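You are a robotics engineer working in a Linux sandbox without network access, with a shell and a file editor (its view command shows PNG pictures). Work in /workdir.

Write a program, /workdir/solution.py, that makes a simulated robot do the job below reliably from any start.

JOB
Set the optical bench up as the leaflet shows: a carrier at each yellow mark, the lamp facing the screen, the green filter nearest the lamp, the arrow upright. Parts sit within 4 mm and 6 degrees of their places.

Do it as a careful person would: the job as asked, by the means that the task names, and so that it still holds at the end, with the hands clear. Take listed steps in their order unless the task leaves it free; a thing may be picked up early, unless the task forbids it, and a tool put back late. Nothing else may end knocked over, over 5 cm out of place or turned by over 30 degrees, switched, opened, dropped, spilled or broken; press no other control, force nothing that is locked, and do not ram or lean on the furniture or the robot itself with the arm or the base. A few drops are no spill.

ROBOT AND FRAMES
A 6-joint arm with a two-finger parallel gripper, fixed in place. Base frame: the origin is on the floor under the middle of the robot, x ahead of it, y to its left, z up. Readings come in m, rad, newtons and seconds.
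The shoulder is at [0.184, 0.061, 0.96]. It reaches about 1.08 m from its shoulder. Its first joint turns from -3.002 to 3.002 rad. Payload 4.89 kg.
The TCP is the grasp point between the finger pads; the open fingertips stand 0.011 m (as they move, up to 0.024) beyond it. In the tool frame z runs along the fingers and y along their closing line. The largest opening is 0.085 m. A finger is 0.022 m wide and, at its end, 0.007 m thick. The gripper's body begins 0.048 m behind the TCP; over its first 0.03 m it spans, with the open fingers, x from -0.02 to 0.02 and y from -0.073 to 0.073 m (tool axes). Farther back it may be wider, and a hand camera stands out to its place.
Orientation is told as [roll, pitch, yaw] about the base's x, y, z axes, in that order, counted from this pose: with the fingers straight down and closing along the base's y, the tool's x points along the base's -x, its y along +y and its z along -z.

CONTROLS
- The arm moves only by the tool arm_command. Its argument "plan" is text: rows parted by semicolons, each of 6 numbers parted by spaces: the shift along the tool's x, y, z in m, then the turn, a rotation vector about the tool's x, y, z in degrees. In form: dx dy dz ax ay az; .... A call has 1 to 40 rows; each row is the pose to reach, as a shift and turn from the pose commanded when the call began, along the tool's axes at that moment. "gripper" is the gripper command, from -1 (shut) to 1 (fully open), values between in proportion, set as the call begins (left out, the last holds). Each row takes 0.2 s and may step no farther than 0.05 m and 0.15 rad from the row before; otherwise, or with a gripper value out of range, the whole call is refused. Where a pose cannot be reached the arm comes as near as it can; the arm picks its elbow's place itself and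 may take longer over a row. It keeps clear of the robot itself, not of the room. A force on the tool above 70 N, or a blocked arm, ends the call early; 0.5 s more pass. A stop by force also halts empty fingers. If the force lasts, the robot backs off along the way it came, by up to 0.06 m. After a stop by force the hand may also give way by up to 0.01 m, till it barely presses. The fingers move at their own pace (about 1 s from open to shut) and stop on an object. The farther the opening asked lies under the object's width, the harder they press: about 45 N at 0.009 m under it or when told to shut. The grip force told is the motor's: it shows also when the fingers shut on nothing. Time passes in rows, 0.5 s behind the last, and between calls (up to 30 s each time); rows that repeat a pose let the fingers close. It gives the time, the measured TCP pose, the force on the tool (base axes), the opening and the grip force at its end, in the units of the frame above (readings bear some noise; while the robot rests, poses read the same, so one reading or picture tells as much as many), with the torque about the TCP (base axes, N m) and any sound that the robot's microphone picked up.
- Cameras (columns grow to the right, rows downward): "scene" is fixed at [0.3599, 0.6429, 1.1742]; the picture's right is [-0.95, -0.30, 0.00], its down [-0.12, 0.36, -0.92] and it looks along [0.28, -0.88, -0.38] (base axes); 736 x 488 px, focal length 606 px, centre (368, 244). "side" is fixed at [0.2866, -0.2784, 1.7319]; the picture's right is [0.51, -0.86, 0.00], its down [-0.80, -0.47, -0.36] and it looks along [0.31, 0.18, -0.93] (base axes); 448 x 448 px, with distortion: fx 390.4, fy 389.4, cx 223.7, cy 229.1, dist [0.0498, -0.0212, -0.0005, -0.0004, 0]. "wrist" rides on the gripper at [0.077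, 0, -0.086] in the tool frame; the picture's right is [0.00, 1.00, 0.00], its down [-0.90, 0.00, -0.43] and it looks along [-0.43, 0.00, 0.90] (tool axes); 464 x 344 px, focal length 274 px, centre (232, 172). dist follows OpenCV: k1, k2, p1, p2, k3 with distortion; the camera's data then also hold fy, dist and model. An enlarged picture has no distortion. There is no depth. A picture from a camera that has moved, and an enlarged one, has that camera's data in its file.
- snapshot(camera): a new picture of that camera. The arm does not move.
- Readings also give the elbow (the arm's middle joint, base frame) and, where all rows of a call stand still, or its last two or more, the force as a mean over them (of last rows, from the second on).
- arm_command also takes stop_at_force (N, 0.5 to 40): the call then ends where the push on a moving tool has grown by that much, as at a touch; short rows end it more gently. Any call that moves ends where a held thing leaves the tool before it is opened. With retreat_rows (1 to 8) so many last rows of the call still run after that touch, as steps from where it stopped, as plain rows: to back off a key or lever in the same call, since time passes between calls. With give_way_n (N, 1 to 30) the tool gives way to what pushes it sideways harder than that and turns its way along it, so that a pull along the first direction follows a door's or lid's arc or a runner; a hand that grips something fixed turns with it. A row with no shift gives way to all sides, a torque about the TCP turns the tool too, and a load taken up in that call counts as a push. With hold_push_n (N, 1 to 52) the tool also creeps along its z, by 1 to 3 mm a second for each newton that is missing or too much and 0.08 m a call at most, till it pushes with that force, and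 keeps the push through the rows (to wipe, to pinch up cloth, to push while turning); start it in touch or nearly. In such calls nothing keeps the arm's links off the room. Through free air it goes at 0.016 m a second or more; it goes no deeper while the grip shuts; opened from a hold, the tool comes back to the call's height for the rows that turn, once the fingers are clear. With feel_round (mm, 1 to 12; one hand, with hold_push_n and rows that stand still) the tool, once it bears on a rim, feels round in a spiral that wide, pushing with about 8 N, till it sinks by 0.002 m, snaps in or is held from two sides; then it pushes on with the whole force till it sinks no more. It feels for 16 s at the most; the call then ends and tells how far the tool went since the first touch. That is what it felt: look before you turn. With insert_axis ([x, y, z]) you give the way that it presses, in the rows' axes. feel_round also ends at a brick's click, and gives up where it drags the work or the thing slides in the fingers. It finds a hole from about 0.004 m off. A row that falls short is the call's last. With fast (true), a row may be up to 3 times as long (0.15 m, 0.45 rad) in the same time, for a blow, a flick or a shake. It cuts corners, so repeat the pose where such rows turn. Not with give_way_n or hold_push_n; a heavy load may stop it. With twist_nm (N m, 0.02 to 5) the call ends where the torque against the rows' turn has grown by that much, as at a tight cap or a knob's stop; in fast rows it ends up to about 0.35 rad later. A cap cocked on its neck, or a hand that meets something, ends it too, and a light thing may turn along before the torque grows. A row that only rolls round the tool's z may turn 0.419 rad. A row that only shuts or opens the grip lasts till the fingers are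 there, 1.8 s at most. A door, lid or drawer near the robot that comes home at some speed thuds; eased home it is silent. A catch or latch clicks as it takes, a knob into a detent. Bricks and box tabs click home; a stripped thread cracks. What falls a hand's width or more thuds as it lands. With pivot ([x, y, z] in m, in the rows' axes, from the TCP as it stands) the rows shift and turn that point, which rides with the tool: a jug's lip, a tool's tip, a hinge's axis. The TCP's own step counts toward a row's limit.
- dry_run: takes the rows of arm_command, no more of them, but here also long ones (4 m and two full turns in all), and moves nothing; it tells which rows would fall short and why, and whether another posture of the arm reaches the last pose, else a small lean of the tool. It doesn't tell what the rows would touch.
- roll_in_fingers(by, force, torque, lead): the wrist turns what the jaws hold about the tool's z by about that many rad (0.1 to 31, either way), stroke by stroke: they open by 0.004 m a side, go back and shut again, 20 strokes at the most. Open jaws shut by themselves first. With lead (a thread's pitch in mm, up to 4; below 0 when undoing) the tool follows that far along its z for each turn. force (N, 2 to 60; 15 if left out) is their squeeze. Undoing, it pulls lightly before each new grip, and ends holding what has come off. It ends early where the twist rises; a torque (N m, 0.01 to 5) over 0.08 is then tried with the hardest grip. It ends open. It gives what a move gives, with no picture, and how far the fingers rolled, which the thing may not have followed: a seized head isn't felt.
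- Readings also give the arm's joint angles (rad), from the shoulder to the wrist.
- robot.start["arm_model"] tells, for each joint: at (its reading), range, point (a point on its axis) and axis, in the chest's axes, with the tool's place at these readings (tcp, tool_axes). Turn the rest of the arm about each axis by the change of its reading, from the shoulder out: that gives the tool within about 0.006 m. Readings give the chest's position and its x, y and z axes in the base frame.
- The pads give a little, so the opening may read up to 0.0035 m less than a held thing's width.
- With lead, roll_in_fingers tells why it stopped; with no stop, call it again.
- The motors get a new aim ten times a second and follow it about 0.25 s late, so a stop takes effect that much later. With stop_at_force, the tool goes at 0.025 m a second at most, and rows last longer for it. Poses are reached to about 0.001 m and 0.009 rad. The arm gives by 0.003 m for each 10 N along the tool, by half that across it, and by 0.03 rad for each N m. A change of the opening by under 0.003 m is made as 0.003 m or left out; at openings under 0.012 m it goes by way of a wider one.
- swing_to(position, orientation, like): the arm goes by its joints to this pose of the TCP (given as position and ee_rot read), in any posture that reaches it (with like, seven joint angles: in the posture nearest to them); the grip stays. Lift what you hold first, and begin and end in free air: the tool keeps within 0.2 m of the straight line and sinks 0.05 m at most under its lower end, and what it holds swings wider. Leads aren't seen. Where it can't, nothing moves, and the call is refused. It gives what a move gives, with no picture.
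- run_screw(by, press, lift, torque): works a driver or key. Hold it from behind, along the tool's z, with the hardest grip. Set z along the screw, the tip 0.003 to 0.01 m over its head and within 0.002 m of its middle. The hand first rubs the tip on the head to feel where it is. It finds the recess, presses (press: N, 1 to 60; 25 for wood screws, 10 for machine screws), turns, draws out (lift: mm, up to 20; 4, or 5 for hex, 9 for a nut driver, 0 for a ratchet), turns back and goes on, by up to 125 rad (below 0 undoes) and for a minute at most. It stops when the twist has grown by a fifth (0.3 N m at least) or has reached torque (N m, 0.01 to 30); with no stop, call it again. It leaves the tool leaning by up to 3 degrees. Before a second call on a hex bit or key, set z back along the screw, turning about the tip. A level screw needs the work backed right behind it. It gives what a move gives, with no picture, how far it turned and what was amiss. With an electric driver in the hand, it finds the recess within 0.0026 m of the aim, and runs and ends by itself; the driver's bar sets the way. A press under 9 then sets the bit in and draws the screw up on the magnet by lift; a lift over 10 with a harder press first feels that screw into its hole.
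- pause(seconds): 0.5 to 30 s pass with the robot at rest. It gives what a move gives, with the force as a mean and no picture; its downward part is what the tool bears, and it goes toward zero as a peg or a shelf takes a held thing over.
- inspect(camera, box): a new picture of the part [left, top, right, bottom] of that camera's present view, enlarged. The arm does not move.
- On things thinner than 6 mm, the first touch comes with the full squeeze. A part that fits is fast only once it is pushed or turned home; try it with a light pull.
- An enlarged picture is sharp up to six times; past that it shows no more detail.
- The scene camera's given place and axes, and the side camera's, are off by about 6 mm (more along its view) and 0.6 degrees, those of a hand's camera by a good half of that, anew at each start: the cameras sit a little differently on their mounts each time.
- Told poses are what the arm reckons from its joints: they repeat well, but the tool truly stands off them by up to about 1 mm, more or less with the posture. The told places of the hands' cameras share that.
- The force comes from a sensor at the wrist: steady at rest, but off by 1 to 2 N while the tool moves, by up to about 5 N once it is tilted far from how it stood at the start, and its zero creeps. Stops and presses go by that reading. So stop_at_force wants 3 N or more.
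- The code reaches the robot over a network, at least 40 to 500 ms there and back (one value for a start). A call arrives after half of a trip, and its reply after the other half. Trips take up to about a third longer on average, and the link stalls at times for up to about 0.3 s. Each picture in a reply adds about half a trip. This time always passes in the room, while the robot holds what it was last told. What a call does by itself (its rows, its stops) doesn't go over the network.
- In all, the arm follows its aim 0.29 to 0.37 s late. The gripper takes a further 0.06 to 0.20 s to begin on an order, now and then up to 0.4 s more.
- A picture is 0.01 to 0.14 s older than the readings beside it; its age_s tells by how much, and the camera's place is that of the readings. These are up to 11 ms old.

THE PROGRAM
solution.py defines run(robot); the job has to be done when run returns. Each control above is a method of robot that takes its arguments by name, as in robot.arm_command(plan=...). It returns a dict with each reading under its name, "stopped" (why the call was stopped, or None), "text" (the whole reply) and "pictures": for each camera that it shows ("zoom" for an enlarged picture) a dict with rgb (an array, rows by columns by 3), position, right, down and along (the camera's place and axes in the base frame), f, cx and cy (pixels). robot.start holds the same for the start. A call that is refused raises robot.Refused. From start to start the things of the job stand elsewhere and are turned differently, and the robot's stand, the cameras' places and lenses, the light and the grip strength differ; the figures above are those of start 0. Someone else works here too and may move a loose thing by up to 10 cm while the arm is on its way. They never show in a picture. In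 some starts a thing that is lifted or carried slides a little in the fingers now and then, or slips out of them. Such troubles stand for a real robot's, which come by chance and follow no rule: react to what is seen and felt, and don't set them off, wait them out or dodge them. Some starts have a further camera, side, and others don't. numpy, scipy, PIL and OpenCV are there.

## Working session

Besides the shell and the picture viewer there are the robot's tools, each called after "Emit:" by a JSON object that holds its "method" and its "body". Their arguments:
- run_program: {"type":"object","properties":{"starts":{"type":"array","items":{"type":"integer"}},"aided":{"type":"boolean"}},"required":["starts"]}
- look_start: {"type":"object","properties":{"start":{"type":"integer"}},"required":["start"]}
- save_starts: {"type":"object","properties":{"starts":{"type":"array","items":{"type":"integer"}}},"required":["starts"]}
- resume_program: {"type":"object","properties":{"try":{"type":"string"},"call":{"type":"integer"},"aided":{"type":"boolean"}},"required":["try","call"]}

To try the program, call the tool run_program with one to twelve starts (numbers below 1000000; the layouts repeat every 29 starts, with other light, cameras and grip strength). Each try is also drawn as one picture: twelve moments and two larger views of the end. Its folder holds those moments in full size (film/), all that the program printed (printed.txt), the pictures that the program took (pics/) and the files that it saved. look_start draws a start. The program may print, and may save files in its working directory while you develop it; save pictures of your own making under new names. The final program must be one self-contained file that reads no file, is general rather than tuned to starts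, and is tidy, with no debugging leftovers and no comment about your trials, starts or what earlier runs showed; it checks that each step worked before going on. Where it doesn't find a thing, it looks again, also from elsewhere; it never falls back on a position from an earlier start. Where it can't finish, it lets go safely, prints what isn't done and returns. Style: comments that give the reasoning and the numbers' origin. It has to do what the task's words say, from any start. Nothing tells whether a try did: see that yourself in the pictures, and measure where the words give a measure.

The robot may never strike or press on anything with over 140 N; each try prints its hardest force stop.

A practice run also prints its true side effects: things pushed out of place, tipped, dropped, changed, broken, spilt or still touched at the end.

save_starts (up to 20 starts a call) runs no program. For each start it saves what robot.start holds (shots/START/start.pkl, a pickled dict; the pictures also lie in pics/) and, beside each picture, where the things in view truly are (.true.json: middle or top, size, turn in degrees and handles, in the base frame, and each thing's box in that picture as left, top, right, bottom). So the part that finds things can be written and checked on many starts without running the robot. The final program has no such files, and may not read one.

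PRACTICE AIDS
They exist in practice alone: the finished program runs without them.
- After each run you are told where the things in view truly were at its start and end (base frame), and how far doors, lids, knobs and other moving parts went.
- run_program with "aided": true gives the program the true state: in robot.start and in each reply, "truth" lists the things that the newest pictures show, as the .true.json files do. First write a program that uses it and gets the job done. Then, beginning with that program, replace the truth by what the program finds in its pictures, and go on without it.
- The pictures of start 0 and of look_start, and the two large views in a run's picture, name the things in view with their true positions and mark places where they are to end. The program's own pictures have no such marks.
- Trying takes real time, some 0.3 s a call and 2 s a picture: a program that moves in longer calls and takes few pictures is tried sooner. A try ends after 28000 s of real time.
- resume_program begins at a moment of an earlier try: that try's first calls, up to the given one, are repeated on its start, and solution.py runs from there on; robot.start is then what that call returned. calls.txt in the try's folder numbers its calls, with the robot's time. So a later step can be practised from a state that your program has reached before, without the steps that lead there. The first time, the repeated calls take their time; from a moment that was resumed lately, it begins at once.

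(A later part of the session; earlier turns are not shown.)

```bash
cd /workdir; cat src/e_vision.py src/f_parts.py
```

```text
# ---------------------------------------------------------------- pictures

# Ranges of log(red / green), log(blue / green) and log(green). They count from the colour of
# the table top in the same picture, which cancels the light, the cast and the exposure.
COLOURS = {"table": [(-0.035, 0.035), (-0.03, 0.03), (-0.8, 0.5)],
           "yellow": [(0.05, 0.4), (-9, -0.5), (-1.6, 1)],
           "blue": [(-9, -0.1), (0.26, 9), (-2, 0.5)],
           "red": [(0.45, 9), (-0.3, 0.4), (-2.2, 0.5)],
           "green": [(-9, -0.22), (-9, -0.2), (-2, 0.5)],
           "wood": [(0.08, 0.2), (-0.27, -0.08), (-1, 0)],
           "white": [(-0.09, 0.025), (0.04, 0.16), (-0.6, 1)],
           "bare": [(0.015, 0.11), (-0.11, 0.01), (-0.9, -0.2)],   # steel that mirrors the wood
           "dark": [(-0.15, 0.15), (-0.15, 0.26), (-9, -0.8)]}


def tones(rgb):
    red, green, blue = np.moveaxis(np.log(rgb + 2), -1, 0)
    return np.stack([red - green, blue - green, green], -1)


class Optics:
    """What is learnt about the hand camera: its true seat, and the table's tint in it."""

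    def __init__(self):
        self.mount, self.tint = np.eye(4), None

    def learn_tint(self, views):
        """The table top is the commonest tint among the bright pixels."""
        every = np.vstack([tones(v.smooth[::3, ::3]).reshape(-1, 3) for v in views])
        bright = every[every[:, 2] > np.percentile(every[:, 2], 60), :2]
        counts, us, vs = np.histogram2d(*bright.T, bins=np.arange(-0.8, 0.8, 0.01))
        i, j = np.unravel_index(cv2.GaussianBlur(counts, (0, 0), 1).argmax(), counts.shape)
        self.tint = np.median(bright[np.abs(bright - [us[i], vs[j]]).max(1) < 0.03], axis=0)


class View:
    """One picture of the hand camera, with the places of camera and hand."""

    def __init__(self, picture, opening, optics):
        self.optics = optics
        self.rgb = picture["rgb"].astype(np.float32)
        axes = np.column_stack([picture[k] for k in ("right", "down", "along")])
        self.told = pose(Rotation.from_matrix(axes).as_matrix(), picture["position"])
        self.tool = self.told @ inv(CAMERA)
        self.f, self.centre = picture["f"], np.array([picture["cx"], picture["cy"]]) - 0.5
        self.size = np.array(self.rgb.shape[1::-1])
        self.hand = (finger_pieces(round(opening, 3)), self.tool)
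        self.smooth = cv2.GaussianBlur(self.rgb, (0, 0), 0.8)
        self.slopes = [cv2.Sobel(self.smooth, -1, i, 1 - i, scale=1 / 8) for i in (1, 0)]

    @property
    def camera(self):
        return self.told @ self.optics.mount

    def masks(self):
        """For each colour, where the picture has it."""
        tone = tones(self.smooth) - np.r_[self.optics.tint, 0].astype(np.float32)
        table = np.abs(tone[..., :2]).max(2) < 0.03
        light = tone[..., 2]
        tone[..., 2] -= np.percentile(light[table] if table.mean() > 0.03 else light, 75)
        return {name: cv2.inRange(tone, *np.transpose(box).astype(float)) / np.float32(255)
                for name, box in COLOURS.items()}

    def uncovered(self, solids=()):
        """Where neither the hand nor the solids are in the picture."""
        mask = np.ones(self.rgb.shape[:2], np.float32)
        for pieces, T in [self.hand, *solids]:
            for piece in pieces:
                pixels, depth = self.project(apply(T, piece.corners))
                if depth.min() > 0.01:
                    cv2.fillConvexPoly(mask, cv2.convexHull(pixels.round().astype(np.int32)), 0)
        mask = cv2.erode(mask, np.ones((9, 9)))
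        mask[[0, -1]] = mask[:, [0, -1]] = 0
        return mask

    def project(self, points):
        """Pixels and depths of points in the base frame."""
        local = apply(inv(self.camera), points)
        depth = np.maximum(local[..., 2], 1e-3)
        return local[..., :2] / depth[..., None] * self.f + self.centre, depth

    def rays(self, pixels):
        local = (np.asarray(pixels, float) - self.centre) / self.f
        return np.concatenate([local, np.ones_like(local[..., :1])], -1) @ self.camera[:3, :3].T

    def onto(self, pixels, height):
        """Where the pixels' rays meet a level plane."""
        rays, eye = self.rays(pixels), self.camera[:3, 3]
        return eye + rays * (height - eye[2]) / np.minimum(rays[..., 2:], -1e-3)

    def sees(self, points, solids, border=3):
        pixels = self.project(points)[0]
        seen = ((pixels > border) & (pixels < self.size - 1 - border)).all(1)
        eye = self.camera[:3, 3]
        lifted = points[seen] + 0.4 * MM * unit(eye - points[seen])
        seen[seen] = ~hidden(lifted, eye, [self.hand] + solids)
        return seen

    def edges(self, shape, T, solids):
        """The edge points of a shape that show: place in the shape, pixel, unit normal in the
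        picture, depth, and how sure each is to stand out."""
        k, sure = shape.showing(apply(inv(T), self.camera[:3, 3]))
        seen = self.sees(apply(T, shape.points[k]), solids)
        k, sure = k[seen], sure[seen]
        pixels, depth = self.project(apply(T, shape.points[k]))
        ahead = self.project(apply(T, shape.points[k] + 0.1 * MM * shape.along[k]))[0]
        return shape.points[k], pixels, unit(ahead - pixels)[:, ::-1] * [1, -1], depth, sure

    def steps(self, pixels, normals, reach, most=4):
        """The strongest colour steps across each edge point, within `reach` pixels: their
        offsets along the normal, and strengths from 0 to 1."""
        offsets = np.arange(-reach - 1, reach + 2, dtype=np.float32)
        tangents = normals[:, ::-1] * [1, -1]
        grid = pixels[:, None] + offsets[:, None] * normals[:, None]
        dx, dy = (sum(sample(s, grid + k * tangents[:, None]) for k in (-1.5, 0, 1.5)) / 3
                  for s in self.slopes)
        across, aslant = (np.linalg.norm(dx * v[:, None, :1] + dy * v[:, None, 1:], axis=2)
                          for v in (normals, tangents))
        # Contrast counts against the local brightness, so black on grey is an edge too.
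        contrast = np.maximum(across - 1.5 * aslant, 0) / (sample(self.smooth, grid).mean(2) + 40)
        before, here, after = across[:, :-2], across[:, 1:-1], across[:, 2:]
        contrast = np.where((here > before) & (here >= after), contrast[:, 1:-1], 0)
        exact = offsets[1:-1] + 0.5 * (before - after) / np.minimum(before - 2 * here + after, -1e-6)
        best = np.argsort(-contrast, axis=1)[:, :most]
        contrast = np.take_along_axis(contrast, best, 1)
        # The cameras' grain gives contrasts of about 0.01.
        return np.take_along_axis(exact, best, 1), contrast**2 / (contrast**2 + 0.03**2)


def sample(image, pixels):
    """Bilinear lookup; `pixels` is rows by columns by 2."""
    return cv2.remap(image, pixels.astype(np.float32), None, cv2.INTER_LINEAR,
                     borderMode=cv2.BORDER_REPLICATE)


# ---------------------------------------------------------------- fitting shapes to pictures

class Matches:
    """The edges of one shape in one view, each with the colour steps found near it."""

    def __init__(self, view, shape, T, solids, reach):
        self.view = view
        self.points, pixels, self.normals, depth, self.sure = view.edges(shape, T, solids)
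        self.scale = depth / view.f                     # metres a pixel
        self.places = self.strength = np.zeros((0, 1))
        if len(pixels):
            offsets, self.strength = view.steps(pixels, self.normals,
                                                int(reach / np.median(self.scale)) + 2)
            self.places = np.sum(pixels * self.normals, 1)[:, None] + offsets

    def misses(self, T, blur):
        """For each edge point the miss (m) to its likeliest step, and that step's weight."""
        pixels = self.view.project(apply(T, self.points))[0]
        miss = (self.places - np.sum(pixels * self.normals, 1)[:, None]) * self.scale[:, None]
        blur = np.maximum(blur, 0.7 * self.scale)[:, None]
        weight = self.strength * np.exp(-0.5 * (miss / blur)**2)
        best = np.arange(len(miss)), weight.argmax(1)
        return miss[best], weight[best]

    def gradient(self, T, frame):
        """How each edge point moves across its edge for a small twist about `frame`."""
        points = apply(T, self.points)
        local = apply(inv(self.view.camera), points)
        slope = np.c_[self.normals, -np.sum(self.normals * local[:, :2], 1) / local[:, 2]]
        slope = slope @ self.view.camera[:3, :3].T @ frame[:3, :3]
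        return np.c_[slope, np.cross(apply(inv(frame), points), slope)]


def refine(shape, T, views, solids, play, frame=None, blurs=(2, 1.2, 0.7, 0.4, 0.3), prior=None):
    """Fit a shape's pose to the colour steps in the views. `play` is how far it may be from
    the prior pose, as standard deviations (3 x mm, 3 x degrees) in `frame`: level axes through
    its middle unless given. Returns the pose and the share of its edges that were found."""
    prior = T if prior is None else prior
    frame = pose(p=apply(prior, shape.middle)) if frame is None else frame
    stiffness = np.diag(1 / (np.asarray(play) * np.repeat([MM, np.pi / 180], 3))**2)
    for blur in np.array(blurs) * MM:
        matches = [Matches(view, shape, T, solids, 2.5 * blur) for view in views]
        for _ in range(3):
            H = stiffness.copy()
            g = -stiffness @ untwist(inv(frame) @ T @ inv(prior) @ frame)
            for m in matches:
                miss, weight = m.misses(T, blur)
                J = m.gradient(T, frame)
                # Neighbouring points share their errors: about five count as one.
                weight = weight / (5 * np.maximum(blur, m.scale)**2)
                H += (J.T * weight) @ J
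                g += (J.T * weight) @ miss
            T = frame @ twist(np.linalg.solve(H, g)) @ inv(frame) @ T
    found = np.concatenate([m.misses(T, 0.5 * MM)[1] for m in matches])
    counts = np.concatenate([m.sure for m in matches])
    return T, float(found @ counts / (counts.sum() + 5))



def calibrate(optics, shape, T, views):
    """Fit the camera's seat on the hand together with the pose of a shape that stood still
    in views from many sides. Returns the pose."""
    # The seat is told to about 4 mm and 0.4 degrees; the shape is left free.
    stiffness = np.diag(1 / np.repeat([0.05, 0.2, 5 * MM, 0.007], 3)**2)
    for blur in np.array([7, 6, 5, 4, 3, 2.5, 2, 1.4, 1, 0.7, 0.5, 0.35, 0.3]) * MM:
        matches = [Matches(view, shape, T, [], 2.5 * blur) for view in views]
        for _ in range(3):
            H, g = stiffness.copy(), -stiffness @ np.r_[np.zeros(6), untwist(optics.mount)]
            for m in matches:
                miss, weight = m.misses(T, blur)
                J = np.c_[m.gradient(T, T), -m.gradient(T, m.view.camera)]
                weight = weight / (5 * np.maximum(blur, m.scale)**2)
                H += (J.T * weight) @ J
                g += (J.T * weight) @ miss
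            step = np.linalg.solve(H, g)
            T, optics.mount = T @ twist(step[:6]), optics.mount @ twist(step[6:])
    return T


# ---------------------------------------------------------------- the things of the job
# All sizes are in mm, measured on enlarged pictures. They are the sizes that a camera sees,
# which rounded edges make about 0.15 mm smaller a side than the solids.

def square(half, z, x=0):
    return [(x - half, -half, z), (x + half, -half, z), (x + half, half, z), (x - half, half, z)]


def post(top):
    """The square steel post of a mounted part. Its tapered tip is the part's origin."""
    return Piece(square(3, 0) + square(5, 3) + square(5, top))


@functools.lru_cache(maxsize=None)
def carrier_shape():
    pieces = [block(17.85, (s * 12.55, s * 19.85), (0, 12), "dark") for s in (1, -1)]
    pieces += [block(17.85, 19.85, (12, 19.9), "dark"), block(10.8, 10.8, (19.9, 43.75), "dark")]
    lines = outline(square(5.6, 43.75), Z)
    for s, x in itertools.product((1, -1), (0.83, -0.83)):      # the white index line
        lines += outline([(x, s * 10.8, 19.9), (x, s * 19.85, 19.9)], Z, False)
        lines += outline([(x, s * 19.85, 3), (x, s * 19.85, 19.9)], s * Y, False)
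    return Shape(pieces, lines)


def frame_shape(half_width, half_depth, grooves, colour):
    """A bar on a post, and two uprights with grooves 4 mm wide."""
    pieces = [post(34.1), block(half_width, half_depth, (34.1, 39.85), colour)]
    walls = [-half_depth] + [y + side for y in grooves for side in (-2, 2)] + [half_depth]
    for s in (1, -1):
        lip, back = s * (half_width - 8.2), s * (half_width - 3.8)
        pieces.append(block((back, s * half_width), half_depth, (39.85, 77.9), colour))
        pieces += [block((lip, back), wall, (39.85, 77.9), colour)
                   for wall in zip(walls[::2], walls[1::2])]
    return Shape(pieces)


def lens_shape():
    ring = drum([(26.9, -6), (27.9, -5), (27.9, 5), (26.9, 6)], 65, "yellow")
    lines = outline(circle(20.9, 6, 65), Y) + outline(circle(20.9, -6, 65), -Y)
    return Shape([post(38), ring], lines, paint=lambda p, colour:
                 np.where(np.hypot(p[:, 0], p[:, 2] - 65) < 21, "", colour))


def lamp_shape():
    """The lamp shines along its +y."""
    pieces = [post(45), drum([(18, -30), (21, -27), (21, 22)], 65, "red"),
              drum([(22.3, 22), (22.3, 31.5), (21.7, 32)], 65, "dark")]
    ribs = [(a, b, unit(((a + b) / 2 - 0.065 * Z) * [1, 0, 1]))
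            for y in (-14.5, -24) for a, b, _ in outline(circle(21.3, y, 65), None)]
    return Shape(pieces, outline(circle(18, 32, 65), Y) + ribs, paint=lambda p, colour:
                 np.where((p[:, 1] > 31.9) & (np.hypot(p[:, 0], p[:, 2] - 65) < 18), "", colour))


def slide_shape(half_width, height, colour, figure=(), paint=None):
    """A plate 3 mm thick, with a figure (x, z) on both faces."""
    lines = [edge for s in (1, -1) if len(figure)
             for edge in outline([(x, s * 1.45, z) for x, z in figure], s * Y)]
    return Shape([block(half_width, 1.45, (0, height), colour)], lines, paint)


def arrow_shape():
    figure = [(0, 43.5), (13, 27), (4.2, 27), (4.2, 8), (-4.2, 8), (-4.2, 27), (-13, 27)]
    return slide_shape(24.9, 56, "dark", figure, lambda p, colour:
                       np.where((np.abs(p[:, 0]) < 11) & (np.abs(p[:, 2] - 25) < 17), "", colour))


def rail_shape(marks):
    """The rail's origin is on the table under the ridge; its scale runs along +x."""
    ridge = [(x, s * y, z) for x in (-250, 250) for s in (1, -1)
             for y, z in ((12, 18), (12, 31.4), (9.6, 34))]
    pieces = [block(254.6, (-45.5, 29.4), (10, 18), "white"), Piece(ridge, "white")]
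    pieces += [block((s * 220.4, s * 249.5), (-53.4, 45.3), (3, 10), "dark") for s in (1, -1)]
    lines = [edge for mark in marks for s in (1, -1)
             for edge in outline([(mark + s * 18, y, 18) for y in (-44.5, -13)], Z, False)]

    def paint(p, colour):
        marked = (np.abs(p[:, :1] - marks).min(1) < 18) & (p[:, 1] < -13) & (p[:, 2] > 17.9)
        return np.where(marked, "yellow", colour)

    return Shape(pieces, lines, paint, 3 * MM)


def wood_shape(half_length, half_width, height, holes=()):
    lines = [edge for x in holes for edge in outline(square(5.75, height, x), Z)]
    return Shape([block(half_length, half_width, (0, height), "wood")], lines, step=3 * MM)


def leaflet_shape():
    """An A3 board that leans back by 28 degrees, towards its +y; its origin is its foot."""
    return Shape([Piece(block(210, (0, 3), (0, 297)).corners / MM @ turn(X, -28).T, "white")],
                 step=6 * MM)


def resting(shape):
    """Orientations in which a shape lies firmly on a table: the faces of its hull that have
    its centre of volume at least 3.5 mm inside them."""
    hull = Piece(shape.corners / MM)
    centre = np.average([p.middle for p in shape.pieces], 0, [p.hull.volume for p in shape.pieces])
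    found = []
    for plane in hull.planes:
        R = Rotation.align_vectors([-Z], [plane[:3]])[0].as_matrix()
        foot = centre - (plane[:3] @ centre + plane[3]) * plane[:3]
        firm = hull.gap(foot + 3.5 * MM * np.array([X, -X, Y, -Y]) @ R).max() < 0.1 * MM
        if firm and all(R[2] @ other[2] < 0.95 for other in found):
            found.append(R)
    return found


# How far a fit may stray from its first guess: 3 x mm, then 3 x degrees.
FREE, SEATED, LEVEL = (4, 4, 4, 6, 6, 6), (2, 2, 0.7, 2, 2, 3), (3, 3, 0.3, 0.05, 0.05, 2)


class Thing:
    """A thing on the table. `colour` is what it is searched by. A pinch (rank, axis, point,
    width) is a way to hold it: the jaws close along the axis on that width round that point,
    and rank 0 is the surest. Things without pinches stay where they are. `foot` names what it
    stands on, and `seats` lists for each kind of foot where this thing takes one.
    `lookalikes` are turns of it that change little in a picture."""

    def __init__(self, name, shape, colour, pinches=(), foot=None, seats=None, lookalikes=(),
                 two_faced=True):
        self.name, self.shape, self.colour = name, shape, colour
        self.pinches = [(rank, axis, np.array(point) * MM, width * MM)
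                        for rank, axis, point, width in pinches]
        self.foot, self.seats, self.lookalikes = foot, seats or {}, lookalikes
        self.twins = [np.eye(4), pose(turn(Z, 180))][:1 + two_faced]
        self.rests = np.array(resting(shape) if pinches else [np.eye(3)])
        self.play = FREE if pinches else LEVEL
        self.pose = None

    @property
    def middle(self):
        return apply(self.pose, self.shape.middle)

    @property
    def solid(self):
        return self.shape.pieces, self.pose


def rolls(height, step):
    """Turns about a level axis through a part's faces, every `step` degrees."""
    axis = pose(p=(0, 0, height * MM))
    return [axis @ pose(turn(Y, a)) @ inv(axis) for a in range(step, 360, step)]


def carrier(number):
    pinches = [(0, Y, (0, 0, 34), 22), (1, X, (0, 0, 34), 22),
               (2, X, (0, 0, 16), 36), (3, Y, (0, 0, 12), 40)]
    return Thing(f"carrier {number}", carrier_shape(), "dark", pinches, "channel",
                 {"post": [(0, 0, 22)]}, [pose(turn(Z, 90))])


# Frames and slides are best held by their side edges: held by their faces, they are edge-on
# to the hand camera, which then cannot tell whether they have slid.

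def frame(name, half_width, half_depth, grooves, colour):
    width, depth, upright = 2 * half_width + 0.3, 2 * half_depth + 0.3, half_width - 4
    pinches = [(0, X, (0, 0, 58), width), (1, X, (0, 0, 68), width)] if width < 80 else []
    pinches += [(5, Y, (0, 0, 37), depth)]
    for x in upright, -upright:
        pinches += [(1.5, X, (x, 0, 60), 8.5), (4, Z, (x, 0, 56), 44), (6, Y, (x, 0, 62), depth)]
    return Thing(name, frame_shape(half_width, half_depth, grooves, colour), colour, pinches,
                 "post", {"plate": [(0, y, 40) for y in grooves]})


def slide(name, shape, colour):
    width, _, height = np.ptp(shape.corners, axis=0) / MM
    pinches = [(0, X, (0, 0, height - 7), width + 0.2), (3, X, (0, 0, height / 2), width + 0.2),
               (3, Z, (0, 0, height / 2), height), (6, Y, (0, 0, height - 8), 3)]
    return Thing(name, shape, colour, pinches, "plate", lookalikes=rolls(height / 2, 90))


def holder(name, half_length, holes):
    return Thing(name, wood_shape(half_length, 27.8, 23.8, holes), "wood",
                 seats={"post": [(x, 0, 5) for x in holes]})


def kit():
    """Everything that stands on the table besides the rail, in the order in which it is
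    searched: where a small thing could pass for part of a large one, the large one is first."""
    def across(rank, width):
        return [(rank + abs(a) / 25, turn(Y, a) @ X, (0, 0, 65), width)
                for a in (0, 30, -30, 60, -60)]

    things = [
        Thing("leaflet", leaflet_shape(), "white", two_faced=False),
        # The rack looks the same from both ends, but its slots do not: both ways are listed.
        Thing("rack", wood_shape(170, 26, 17), "wood",
              seats={"plate": [(x, 0, 3) for x in (-135, -55, -40, 40, 55, 135)]}),
        holder("long holder", 124.8, (-90.4, 0, 90.4)),
        holder("short holder", 89.8, (-56, 56)),
        slide("arrow", arrow_shape(), "dark"),
        slide("screen", slide_shape(40, 60, "white"), "white"),
        slide("filter", slide_shape(24.9, 56, "green"), "green"),
        slide("aperture", slide_shape(24.95, 56, "bare", circle(6, 0, 25, 16)[:, ::2]), "bare"),
        frame("single frame", 29.35, 5.9, [0], "blue"),
        Thing("lens", lens_shape(), "yellow", across(0, 56), "post", lookalikes=rolls(65, 8)),
        frame("double frame", 29.4, 13.85, [-9.2, 9.2], "yellow"),
        Thing("lamp", lamp_shape(), "red",
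              [(0, Y, (0, 1, 65), 62), (1.5, Y, (0, 0, 28), 10), (2, X, (0, 0, 28), 10),
               (5, Z, (0, -17, 65), 42.4)] + across(2, 42.4),
              "post", lookalikes=rolls(65, 8), two_faced=False),
        frame("wide frame", 44.3, 5.9, [0], "dark")] + [carrier(n + 1) for n in range(5)]
    return {thing.name: thing for thing in things}
```

```bash
cd /workdir; cat src/g_search.py src/h_scene.py
```

```text
# ---------------------------------------------------------------- searching for a shape

def sphere(n):
    """Directions spread evenly over the sphere."""
    z, a = 1 - (2 * np.arange(n) + 1) / n, np.arange(n) * np.pi * (3 - np.sqrt(5))
    return np.column_stack([np.sqrt(1 - z**2) * np.cos(a), np.sqrt(1 - z**2) * np.sin(a), z])


SIDES = sphere(160)


def spread(weights, n):
    """n indices, drawn evenly in proportion to the weights."""
    total = np.cumsum(weights + 1e-9)
    return np.searchsorted(total, (np.arange(n) + 0.5) / n * total[-1])


EDGES, FACES, HALO = 48, 32, 20          # how many points of each sort stand for a shape


@functools.lru_cache(maxsize=None)
def aspects(shape):
    """What shows of a shape from each of the SIDES: points of its edges, of its coloured faces
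    and of a halo just outside those; the edges' directions; the other points' colours; and
    the coloured area, against its mean over all sides."""
    painted = shape.colours != ""
    numbers = np.array([list(COLOURS).index(c) if c else 0 for c in shape.colours])
    nearest = KDTree(shape.skin).query(shape.points)[1]
    own, rows = [(shape.pieces, np.eye(4))], []
    for side in SIDES:
        eye = shape.middle + 2 * side
        k, sure = shape.showing(eye)
        length = np.linalg.norm(np.cross(shape.along[k], side), axis=1)
        edges = k[spread(sure * length, EDGES)]
        area = np.maximum(shape.normals @ side, 0) * painted
        area[area > 0] *= ~hidden(shape.skin[area > 0] + 0.4 * MM * side, eye, own)
        faces = spread(area, FACES)
        beside = shape.points[k] + 4 * MM * shape.outward(k, side)
        clear = (sure == 1) & painted[nearest[k]] & ~hidden(beside - side, eye, own)
        halo = spread(length * clear, HALO)
        points = np.vstack([shape.points[edges], shape.skin[faces], beside[halo]])
        rows.append((np.float32(points - shape.middle), np.float32(shape.along[edges]),
                     numbers[np.r_[faces, nearest[k[halo]]]], area.sum()))
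    points, along, colours, area = map(np.array, zip(*rows))
    return points, along, colours, area / area.mean()


class Sketch:
    """A view cut down to about 1.3 mm a pixel, for judging thousands of poses at once: its
    colours, and the distance to the nearest edge in each of eight directions."""

    def __init__(self, view, near, solids):
        self.camera = view.camera
        depth = np.linalg.norm(near - self.camera[:3, 3])
        scale = min(1.0, depth / view.f / (1.3 * MM))
        self.f, self.centre = view.f * scale, (view.centre + 0.5) * scale - 0.5

        def small(image):
            return cv2.resize(image, None, fx=scale, fy=scale, interpolation=cv2.INTER_AREA)

        self.open = small(view.uncovered(solids)) > 0.99
        self.open[[0, -1]] = self.open[:, [0, -1]] = False
        self.colours = np.array([cv2.GaussianBlur(small(m), (0, 0), 0.8)
                                 for m in view.masks.values()])
        shade = cv2.GaussianBlur(np.log(small(view.rgb) + 40), (0, 0), 0.7)
        dx, dy = (cv2.Sobel(shade, -1, i, 1 - i, scale=1000 / 8) for i in (1, 0))
        edge = cv2.Canny(dx.astype(np.int16), dy.astype(np.int16), 20, 35, L2gradient=True) > 0
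        doubled = np.sum((dy - 1j * dx)**2, 2)          # twice the angle of the edge's run
        self.gaps = np.array([cv2.distanceTransform(
            np.uint8(~edge | (np.abs(np.angle(doubled * np.exp(-2j * a))) > np.pi / 4)),
            cv2.DIST_L2, 3) for a in np.arange(8) * np.pi / 8])

    def tally(self, shape, R, middle, blur):
        """For each pose: the share of its edges that match and that are in view, and the
        area that has the right colour (less the halo's) and that is in view."""
        points, along, colours, area = aspects(shape)
        tallies = np.zeros((4, len(R)))
        ahead = apply(inv(self.camera), middle)
        margin = shape.radius * self.f
        pixels = ahead[:, :2] * self.f + ahead[:, 2:] * self.centre       # times their depth
        k = ((pixels > -margin) & (pixels < ahead[:, 2:] * self.open.shape[::-1] + margin)).all(1)
        R, middle, ahead = R[k], middle[k], ahead[k]
        side = (np.einsum("nij,ni->nj", R, self.camera[:3, 3] - middle) @ SIDES.T).argmax(1)
        into = np.float32(self.camera[:3, :3].T @ R).transpose(0, 2, 1)
        local = points[side] @ into + np.float32(ahead)[:, None]
        flat = local[..., :2] / np.maximum(local[..., 2:], 0.01)
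        u, v = (np.clip(flat[..., k] * self.f + self.centre[k] + 0.5, 0,
                        self.open.shape[1 - k] - 1).astype(int) for k in (0, 1))
        run = along[side] @ into
        run = run[..., :2] - flat[:, :EDGES] * run[..., 2:]
        way = np.rint(np.arctan2(run[..., 1], run[..., 0]) * 8 / np.pi).astype(int) % 8
        seen = self.open[v, u]
        gaps = self.gaps[way, v[:, :EDGES], u[:, :EDGES]]
        edge = np.exp(-0.5 * (gaps / blur)**2) * seen[:, :EDGES]
        colour = self.colours[colours[side], v[:, EDGES:], u[:, EDGES:]] * seen[:, EDGES:]
        colour = colour[:, :FACES].mean(1) - 0.7 * colour[:, FACES:].mean(1)
        tallies[:, k] = [edge.mean(1), seen[:, :EDGES].mean(1), area[side] * colour,
                         area[side] * seen[:, EDGES:EDGES + FACES].mean(1)]
        return tallies


def likeness(shape, R, middle, sketches, blur):
    """How well poses match the sketches, from 0 to about 1. A part of one more view is
    counted as missed, so a pose that is barely in view, or only edge-on, scores low."""
    edge, edges, colour, area = sum(s.tally(shape, R, middle, blur) for s in sketches)
    return np.maximum(colour / (area + 0.7), 0.01) * (0.3 + edge / (edges + 0.3))


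def distinct(R, middle, scores, n, apart, degrees):
    """Indices of the n best poses that differ from each other in place or in turn."""
    chosen, scores = [], scores.copy()
    while len(chosen) < n and scores.max() >= 0:
        best = scores.argmax()
        chosen.append(best)
        turned = np.einsum("nij,ij->n", R, R[best]) < 1 + 2 * np.cos(np.radians(degrees))
        scores[~turned & (np.linalg.norm(middle - middle[best], axis=1) < apart)] = -1
    return chosen


def search(shape, R, middle, sketches, floor, level, rng):
    """Breed the best poses from first guesses: each round keeps fewer of them and shakes them
    less. A `level` shape only slides and turns on the table, and none sinks below `floor`."""
    corners = shape.corners[ConvexHull(shape.corners).vertices] - shape.middle
    free = np.array([1, 1, 0, 0, 0, 1] if level else [1, 1, 0.7, 0.7, 0.7, 1])
    for shake, blur, keep in [(7, 4, 60), (5, 3, 50), (4, 2.5, 30), (3, 2, 20), (2, 1.5, 12),
                              (1.5, 1.2, 8), (1, 1, 6)]:
        scores = likeness(shape, R, middle, sketches, blur)
        best = distinct(R, middle, scores, keep, 0.015, 25)
        parents = np.repeat(best, 900 // len(best))
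        noise = rng.normal(size=(len(parents), 6)) * free * shake * MM
        noise *= rng.random(noise.shape) < 0.5
        noise[::900 // len(best)] = 0
        R = Rotation.from_rotvec(noise[:, 3:] * 1.5 / shape.radius).as_matrix() @ R[parents]
        middle = middle[parents] + noise[:, :3]
        if not level:
            middle[:, 2] = np.maximum(middle[:, 2], floor - (R[:, 2] @ corners.T).min(1))
    scores = likeness(shape, R, middle, sketches, 1)
    best = distinct(R, middle, scores, 3, 0.015, 25)
    return R[best], middle[best]


def vote(views, points, colour):
    """The share of the views that show the colour at each of the points, and how many views
    show each point at all."""
    total, count = np.zeros((2, len(points)))
    for view in views:
        u, v = np.clip(view.project(points)[0] + 0.5, 0, view.size - 1).astype(int).T
        seen = view.uncovered()[v, u]
        total += view.masks[colour][v, u] * seen
        count += seen
    return total / np.maximum(count, 1), count


def grid(*axes):
    return np.stack(np.meshgrid(*axes, indexing="ij"), -1)


# ---------------------------------------------------------------- what stands where

# The part of the room that the arm can reach, ahead of the robot.
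REACH_X, REACH_Y = (0.25, 1.15), (-0.85, 0.65)


class Scene:
    """The table and the things on it, as far as they have been seen."""

    def __init__(self):
        self.things = kit()
        self.rng = np.random.default_rng(0)
        self.height = self.top = self.bare = self.marks = None

    def __getitem__(self, name):
        return self.things[name]

    def others(self, *but):
        return [t for t in self.things.values() if t.pose is not None and t not in but]

    def solids(self, *but):
        return [t.solid for t in self.others(*but)]

    def find_table(self, views, height=None):
        """The table's height is that at which the views agree best on what is table top;
        its outline is the hull of the large patches of that colour."""
        def shares(height, step):
            cells = grid(np.arange(*REACH_X, step), np.arange(*REACH_Y, step), [height])[:, :, 0]
            share, count = vote(views, cells.reshape(-1, 3), "table")
            return cells, share.reshape(cells.shape[:2]), count.reshape(cells.shape[:2])

        def discord(height):
            _, share, count = shares(height, 6 * MM)
            return np.sum(share * (1 - share) * (count > 1)) / (np.sum(share * (count > 1)) + 1)

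        if height is None:
            height = min(np.arange(0.56, 0.92, 0.02), key=discord)
            height = min(height + np.arange(-15, 16, 3) * MM, key=discord)
        cells, share, _ = shares(height, 5 * MM)
        labels, _ = ndimage.label(ndimage.binary_opening(share > 0.7, iterations=3))
        sizes = np.bincount(labels.ravel())
        patches = (labels > 0) & (sizes[labels] > 0.05 * sizes[1:].max())
        self.height, self.top = height, ConvexHull(cells[patches][:, :2]).equations
        room = ndimage.distance_transform_edt(patches) * 5 * MM
        self.bare = cells[::4, ::4][room[::4, ::4] > 0.04]

    def off_table(self, points):
        """How far points lie outside the table's outline."""
        return (points[..., :2] @ self.top[:, :2].T + self.top[:, 2]).max(-1)

    def find_rail(self, views):
        """The rail is where five yellow patches, each the size of a mark, lie on a line."""
        step = 2 * MM
        cells = grid(np.arange(*REACH_X, step), np.arange(*REACH_Y, step), [self.height + 0.018])
        share, _ = vote(views, cells.reshape(-1, 3), "yellow")
        labels, n = ndimage.label(share.reshape(cells.shape[:2]) > 0.4)
        patches = [cells[labels == k + 1][:, 0] for k in range(n)]
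        spots = np.array([p.mean(0) for p in patches if 500 < len(p) * (step / MM)**2 < 1800])
        guesses = []
        for a, b in itertools.permutations(spots, 2):
            along = unit(b - a)
            row = spots[np.linalg.norm(np.cross(spots - a, along), axis=1) < 6 * MM]
            places = np.sort((row - a) @ along)
            if len(row) == 5 and np.ptp(places) < min(0.47, np.linalg.norm(b - a) + MM):
                R = np.column_stack([along, np.cross(Z, along), Z])
                # The scale lies 29 mm beside the ridge, with all marks within the ridge's ends.
                guesses += [(pose(R, a + R @ [x, 0.029, -0.018]), (places - x) / MM)
                            for x in np.arange(places[-1] - 0.235, places[0] + 0.235, 3 * MM)]
        if not guesses:
            return False
        plain = rail_shape([1000])
        sketches = [Sketch(view, spots.mean(0), []) for view in views]
        scores = likeness(plain, np.array([T[:3, :3] for T, _ in guesses]),
                          np.array([apply(T, plain.middle) for T, _ in guesses]), sketches, 2.5)
        T, marks = guesses[scores.argmax()]
        self.things["rail"] = Thing("rail", rail_shape(marks), "white", two_faced=False)
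        self["rail"].pose, _ = refine(self["rail"].shape, T, views, [], (8, 8, 15, 0.1, 0.1, 1),
                                      blurs=(8, 6, 5, 4, 3, 2, 1.5))
        return True

    def read_marks(self, views):
        """Measure the middles of the yellow marks along the rail."""
        xs = np.arange(-250, 250, 0.5)
        strip = grid(xs, np.arange(-40, -17, 2), [18]).reshape(-1, 3) * MM
        share, _ = vote(views, apply(self["rail"].pose, strip), "yellow")
        share = share.reshape(len(xs), -1).mean(1)
        labels, n = ndimage.label(ndimage.binary_closing(share > 0.3, iterations=8))
        marks = [xs[labels == k + 1].mean() for k in range(n) if np.sum(labels == k + 1) > 50]
        if len(marks) == 5:
            self.marks = np.array(marks) * MM
            self["rail"].shape = rail_shape(marks)
        return len(marks) == 5

    def patches(self, thing, views, around=None):
        """Clouds of points in the air that the views show in the thing's colour and that no
        other thing accounts for."""
        step = 6 * MM
        spans = [REACH_X, REACH_Y] if around is None else around[:2, None] + [-0.075, 0.075]
        cells = grid(*(np.arange(*span, step) for span in spans),
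                     self.height + np.arange(2, 130 if thing.pinches else 40, 8) * MM)
        points = cells.reshape(-1, 3)
        share, count = vote(views, points, thing.colour)
        k = np.flatnonzero((share > 0.6) & (count >= min(2, len(views))))
        k = k[self.off_table(points[k]) < 0.01]
        for other in self.others(thing):
            if thing.colour in other.shape.colours and len(k):
                k = k[other.shape.gap(apply(inv(other.pose), points[k])) > 8 * MM]
        mask = np.zeros(len(points), bool)
        mask[k] = True
        labels, _ = ndimage.label(mask.reshape(cells.shape[:3]), np.ones((3, 3, 3)))
        sizes = np.bincount(labels.ravel())[1:]
        return [cells[labels == k + 1] for k in np.argsort(-sizes)[:10] if sizes[k] >= 5]

    def guesses(self, thing, clouds, at_rest):
        """Orientations and middles that put the thing's colour into the clouds: at rest on
        the table, or else in any orientation and up to 30 mm above it."""
        shape, rng, n = thing.shape, self.rng, 1000
        painted = shape.skin[(shape.colours == thing.colour) & (shape.skin[:, 2] < 0.09)]
        anchor, corners = painted.mean(0) - shape.middle, shape.corners - shape.middle
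        for cloud in clouds:
            R = Rotation.random(n, rng).as_matrix()
            if at_rest:
                R = Rotation.from_euler("z", rng.random((n, 1)) * 2 * np.pi).as_matrix()
                R = R @ rng.choice(thing.rests, n)
            heights = self.height - (R[:, 2] @ corners.T).min(1) + R[:, 2] @ anchor
            heights += 0 if at_rest else 0.03 * rng.random(n)**2
            # A cloud is drawn out towards the cameras, so only its slice at that height counts.
            near = np.exp(-0.5 * ((heights[:, None] - cloud[::3, 2]) / 0.008)**2) + 1e-12
            centres = near @ cloud[::3] / near.sum(1, keepdims=True)
            some = cloud[::3][(near * rng.random(near.shape)).argmax(1)]
            places = centres + (some - centres) * rng.random((n, 1))**2
            yield R, np.c_[places[:, :2], heights] - R @ anchor

    def seats(self, thing):
        """The poses in which a part could stand in a hole or slot of another thing."""
        return [holder.pose @ pose(turn(Z, yaw), np.array(seat) * MM)
                for holder in self.others(thing) for seat in holder.seats.get(thing.foot, ())
                for yaw in ((0, 90, 180, 270)[:4 // len(thing.twins)] if thing.foot == "post" else (0,))]

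    def find(self, thing, views, around=None):
        """Search the views for a thing, all over the table or round a point. Returns its
        likeliest pose and a score for it; true finds score about 0.3 to 0.7."""
        shape, solids = thing.shape, self.solids(thing)
        near = np.array([0.7, 0, self.height]) if around is None else around
        # Other parts may hide this one, and what others show of its colour is no evidence.
        covered = [([p for p in t.shape.pieces if t.pinches or p.colour == thing.colour], t.pose)
                   for t in self.others(thing)]
        sketches = [Sketch(view, near, covered) for view in views]

        def rate(poses, blur):
            return likeness(shape, np.array([T[:3, :3] for T in poses]),
                            np.array([apply(T, shape.middle) for T in poses]), sketches, blur)

        def judged(T, play, favour):
            T, quality = refine(shape, T, views, solids, play, blurs=(2, 1.3, 0.8, 0.5))
            return T, favour * quality * np.sqrt(rate([T], 1)[0])

        # A seat hides some of a part's colour, and is where it most likely is.
        seats = [T for T in self.seats(thing) if self.is_vacant(thing, T)
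                 and (around is None or np.linalg.norm(apply(T, shape.middle) - around) < 0.075)]
        found = [(None, 0) if thing.pose is None else judged(thing.pose, thing.play, 1.1)]
        if seats:
            found += [judged(seats[k], SEATED, 1.3) for k in np.argsort(-rate(seats, 2))[:3]]
        clouds = self.patches(thing, views, around) if max(s for _, s in found) < 0.45 else []
        bred = []
        for at_rest in (True, False)[:bool(clouds) * (1 + bool(thing.pinches))]:
            R, middle = map(np.vstack, zip(*bred, *self.guesses(thing, clouds, at_rest)))
            bred.append(search(shape, R, middle, sketches, self.height, at_rest, self.rng))
            poses = [pose(R, middle - R @ shape.middle) for R, middle in zip(*bred[-1])]
            found += [judged(T, thing.play, 1 if at_rest else 0.9)
                      for T in poses if not self.overlaps(thing, T)]
        best = max(found, key=lambda fit: fit[1])[0]
        if best is not None and thing.lookalikes:
            poses = [best @ change for change in thing.lookalikes]
            found += [judged(poses[k], thing.play, 1) for k in np.argsort(-rate(poses, 1.5))[:3]]
        return max(found, key=lambda fit: fit[1])

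    def confirms(self, thing, views):
        """Whether the views still show a thing's edges at its pose."""
        play = (1, 1, 1, 1, 1, 1) if thing.pinches else LEVEL
        return refine(thing.shape, thing.pose, views, self.solids(thing), play, blurs=(1.5, 1))[1] > 0.3

    def overlaps(self, thing, T):
        """Whether over a third of a thing would lie inside or just on others in this pose."""
        points = apply(T, thing.shape.skin[::5])
        return any(np.mean(t.shape.gap(apply(inv(t.pose), points)) < 0) > 0.35
                   for t in self.others(thing))

    def is_vacant(self, thing, T):
        return all(np.linalg.norm(t.middle - apply(T, thing.shape.middle)) > 0.014
                   for t in self.others(thing) if t.pinches)

    def take_stock(self, views):
        """Check each thing against an overview, and search for those that have gone."""
        for thing in self.others():
            if not self.confirms(thing, views) and (thing.name != "rail" or not self.find_rail(views)):
                thing.pose = None
        for thing in self.things.values():
            if thing.pose is None:
                T, score = self.find(thing, views)
                thing.pose = T if score > 0.15 else None

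    def in_jaws(self, part, grip, expected, view):
        """A held part's pose in a view, how well it fits, and whether the part has slid from
        where it is expected. Between flat pads it can only slide, and turn about the closing
        line; a round part may roll as well."""
        shape, solids = part.shape, self.solids(part)
        jaws = pose(view.tool[:3, :3], apply(expected, grip.point))
        T, quality = refine(shape, expected, [view], solids, (0.4, 0.4, 0.4, 0.4, 0.5, 0.5), jaws,
                            blurs=(0.8, 0.5, 0.35, 0.25))
        shifts = np.arange(-16, 17, 2) * MM
        slips = grid(shifts, [0], shifts, [0], np.radians(np.arange(-30, 31, 3)), [0]).reshape(-1, 6)
        turns = jaws[:3, :3] @ Rotation.from_rotvec(slips[:, 3:]).as_matrix() @ jaws[:3, :3].T
        R = turns @ expected[:3, :3]
        middle = apply(jaws, slips[:, :3]) + turns @ (apply(expected, shape.middle) - jaws[:3, 3])
        sketch = Sketch(view, jaws[:3, 3], [])
        edge, edges, _, _ = sketch.tally(shape, R, middle, 1.5)
        # Shiny parts lose their colour from so near, so edges alone also pick some guesses.
        best = {k for scores in (edge / (edges + 0.2), likeness(shape, R, middle, [sketch], 1.5))
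                for k in distinct(R, middle, scores, 4, 0.004, 7)}
        seeds = [expected] + [pose(R[k], middle[k] - R[k] @ shape.middle) for k in best]
        if shape.round.any():
            seeds += [expected @ roll for roll in part.lookalikes[:2] + part.lookalikes[-2:]]

        def merit(fit):
            """The farther a slide, the more evidence it takes."""
            moved = np.linalg.norm(apply(fit[0], grip.point) - jaws[:3, 3])
            return fit[1] - 0.015 - 2 * moved - 0.001 * angle(fit[0], expected)

        other = max((refine(shape, seed, [view], solids, (2, 0.6, 2, 2, 3, 2), jaws,
                            blurs=(2, 1.3, 0.8, 0.5, 0.35, 0.25)) for seed in seeds), key=merit)
        return (*other, True) if merit(other) > quality else (T, quality, False)
```

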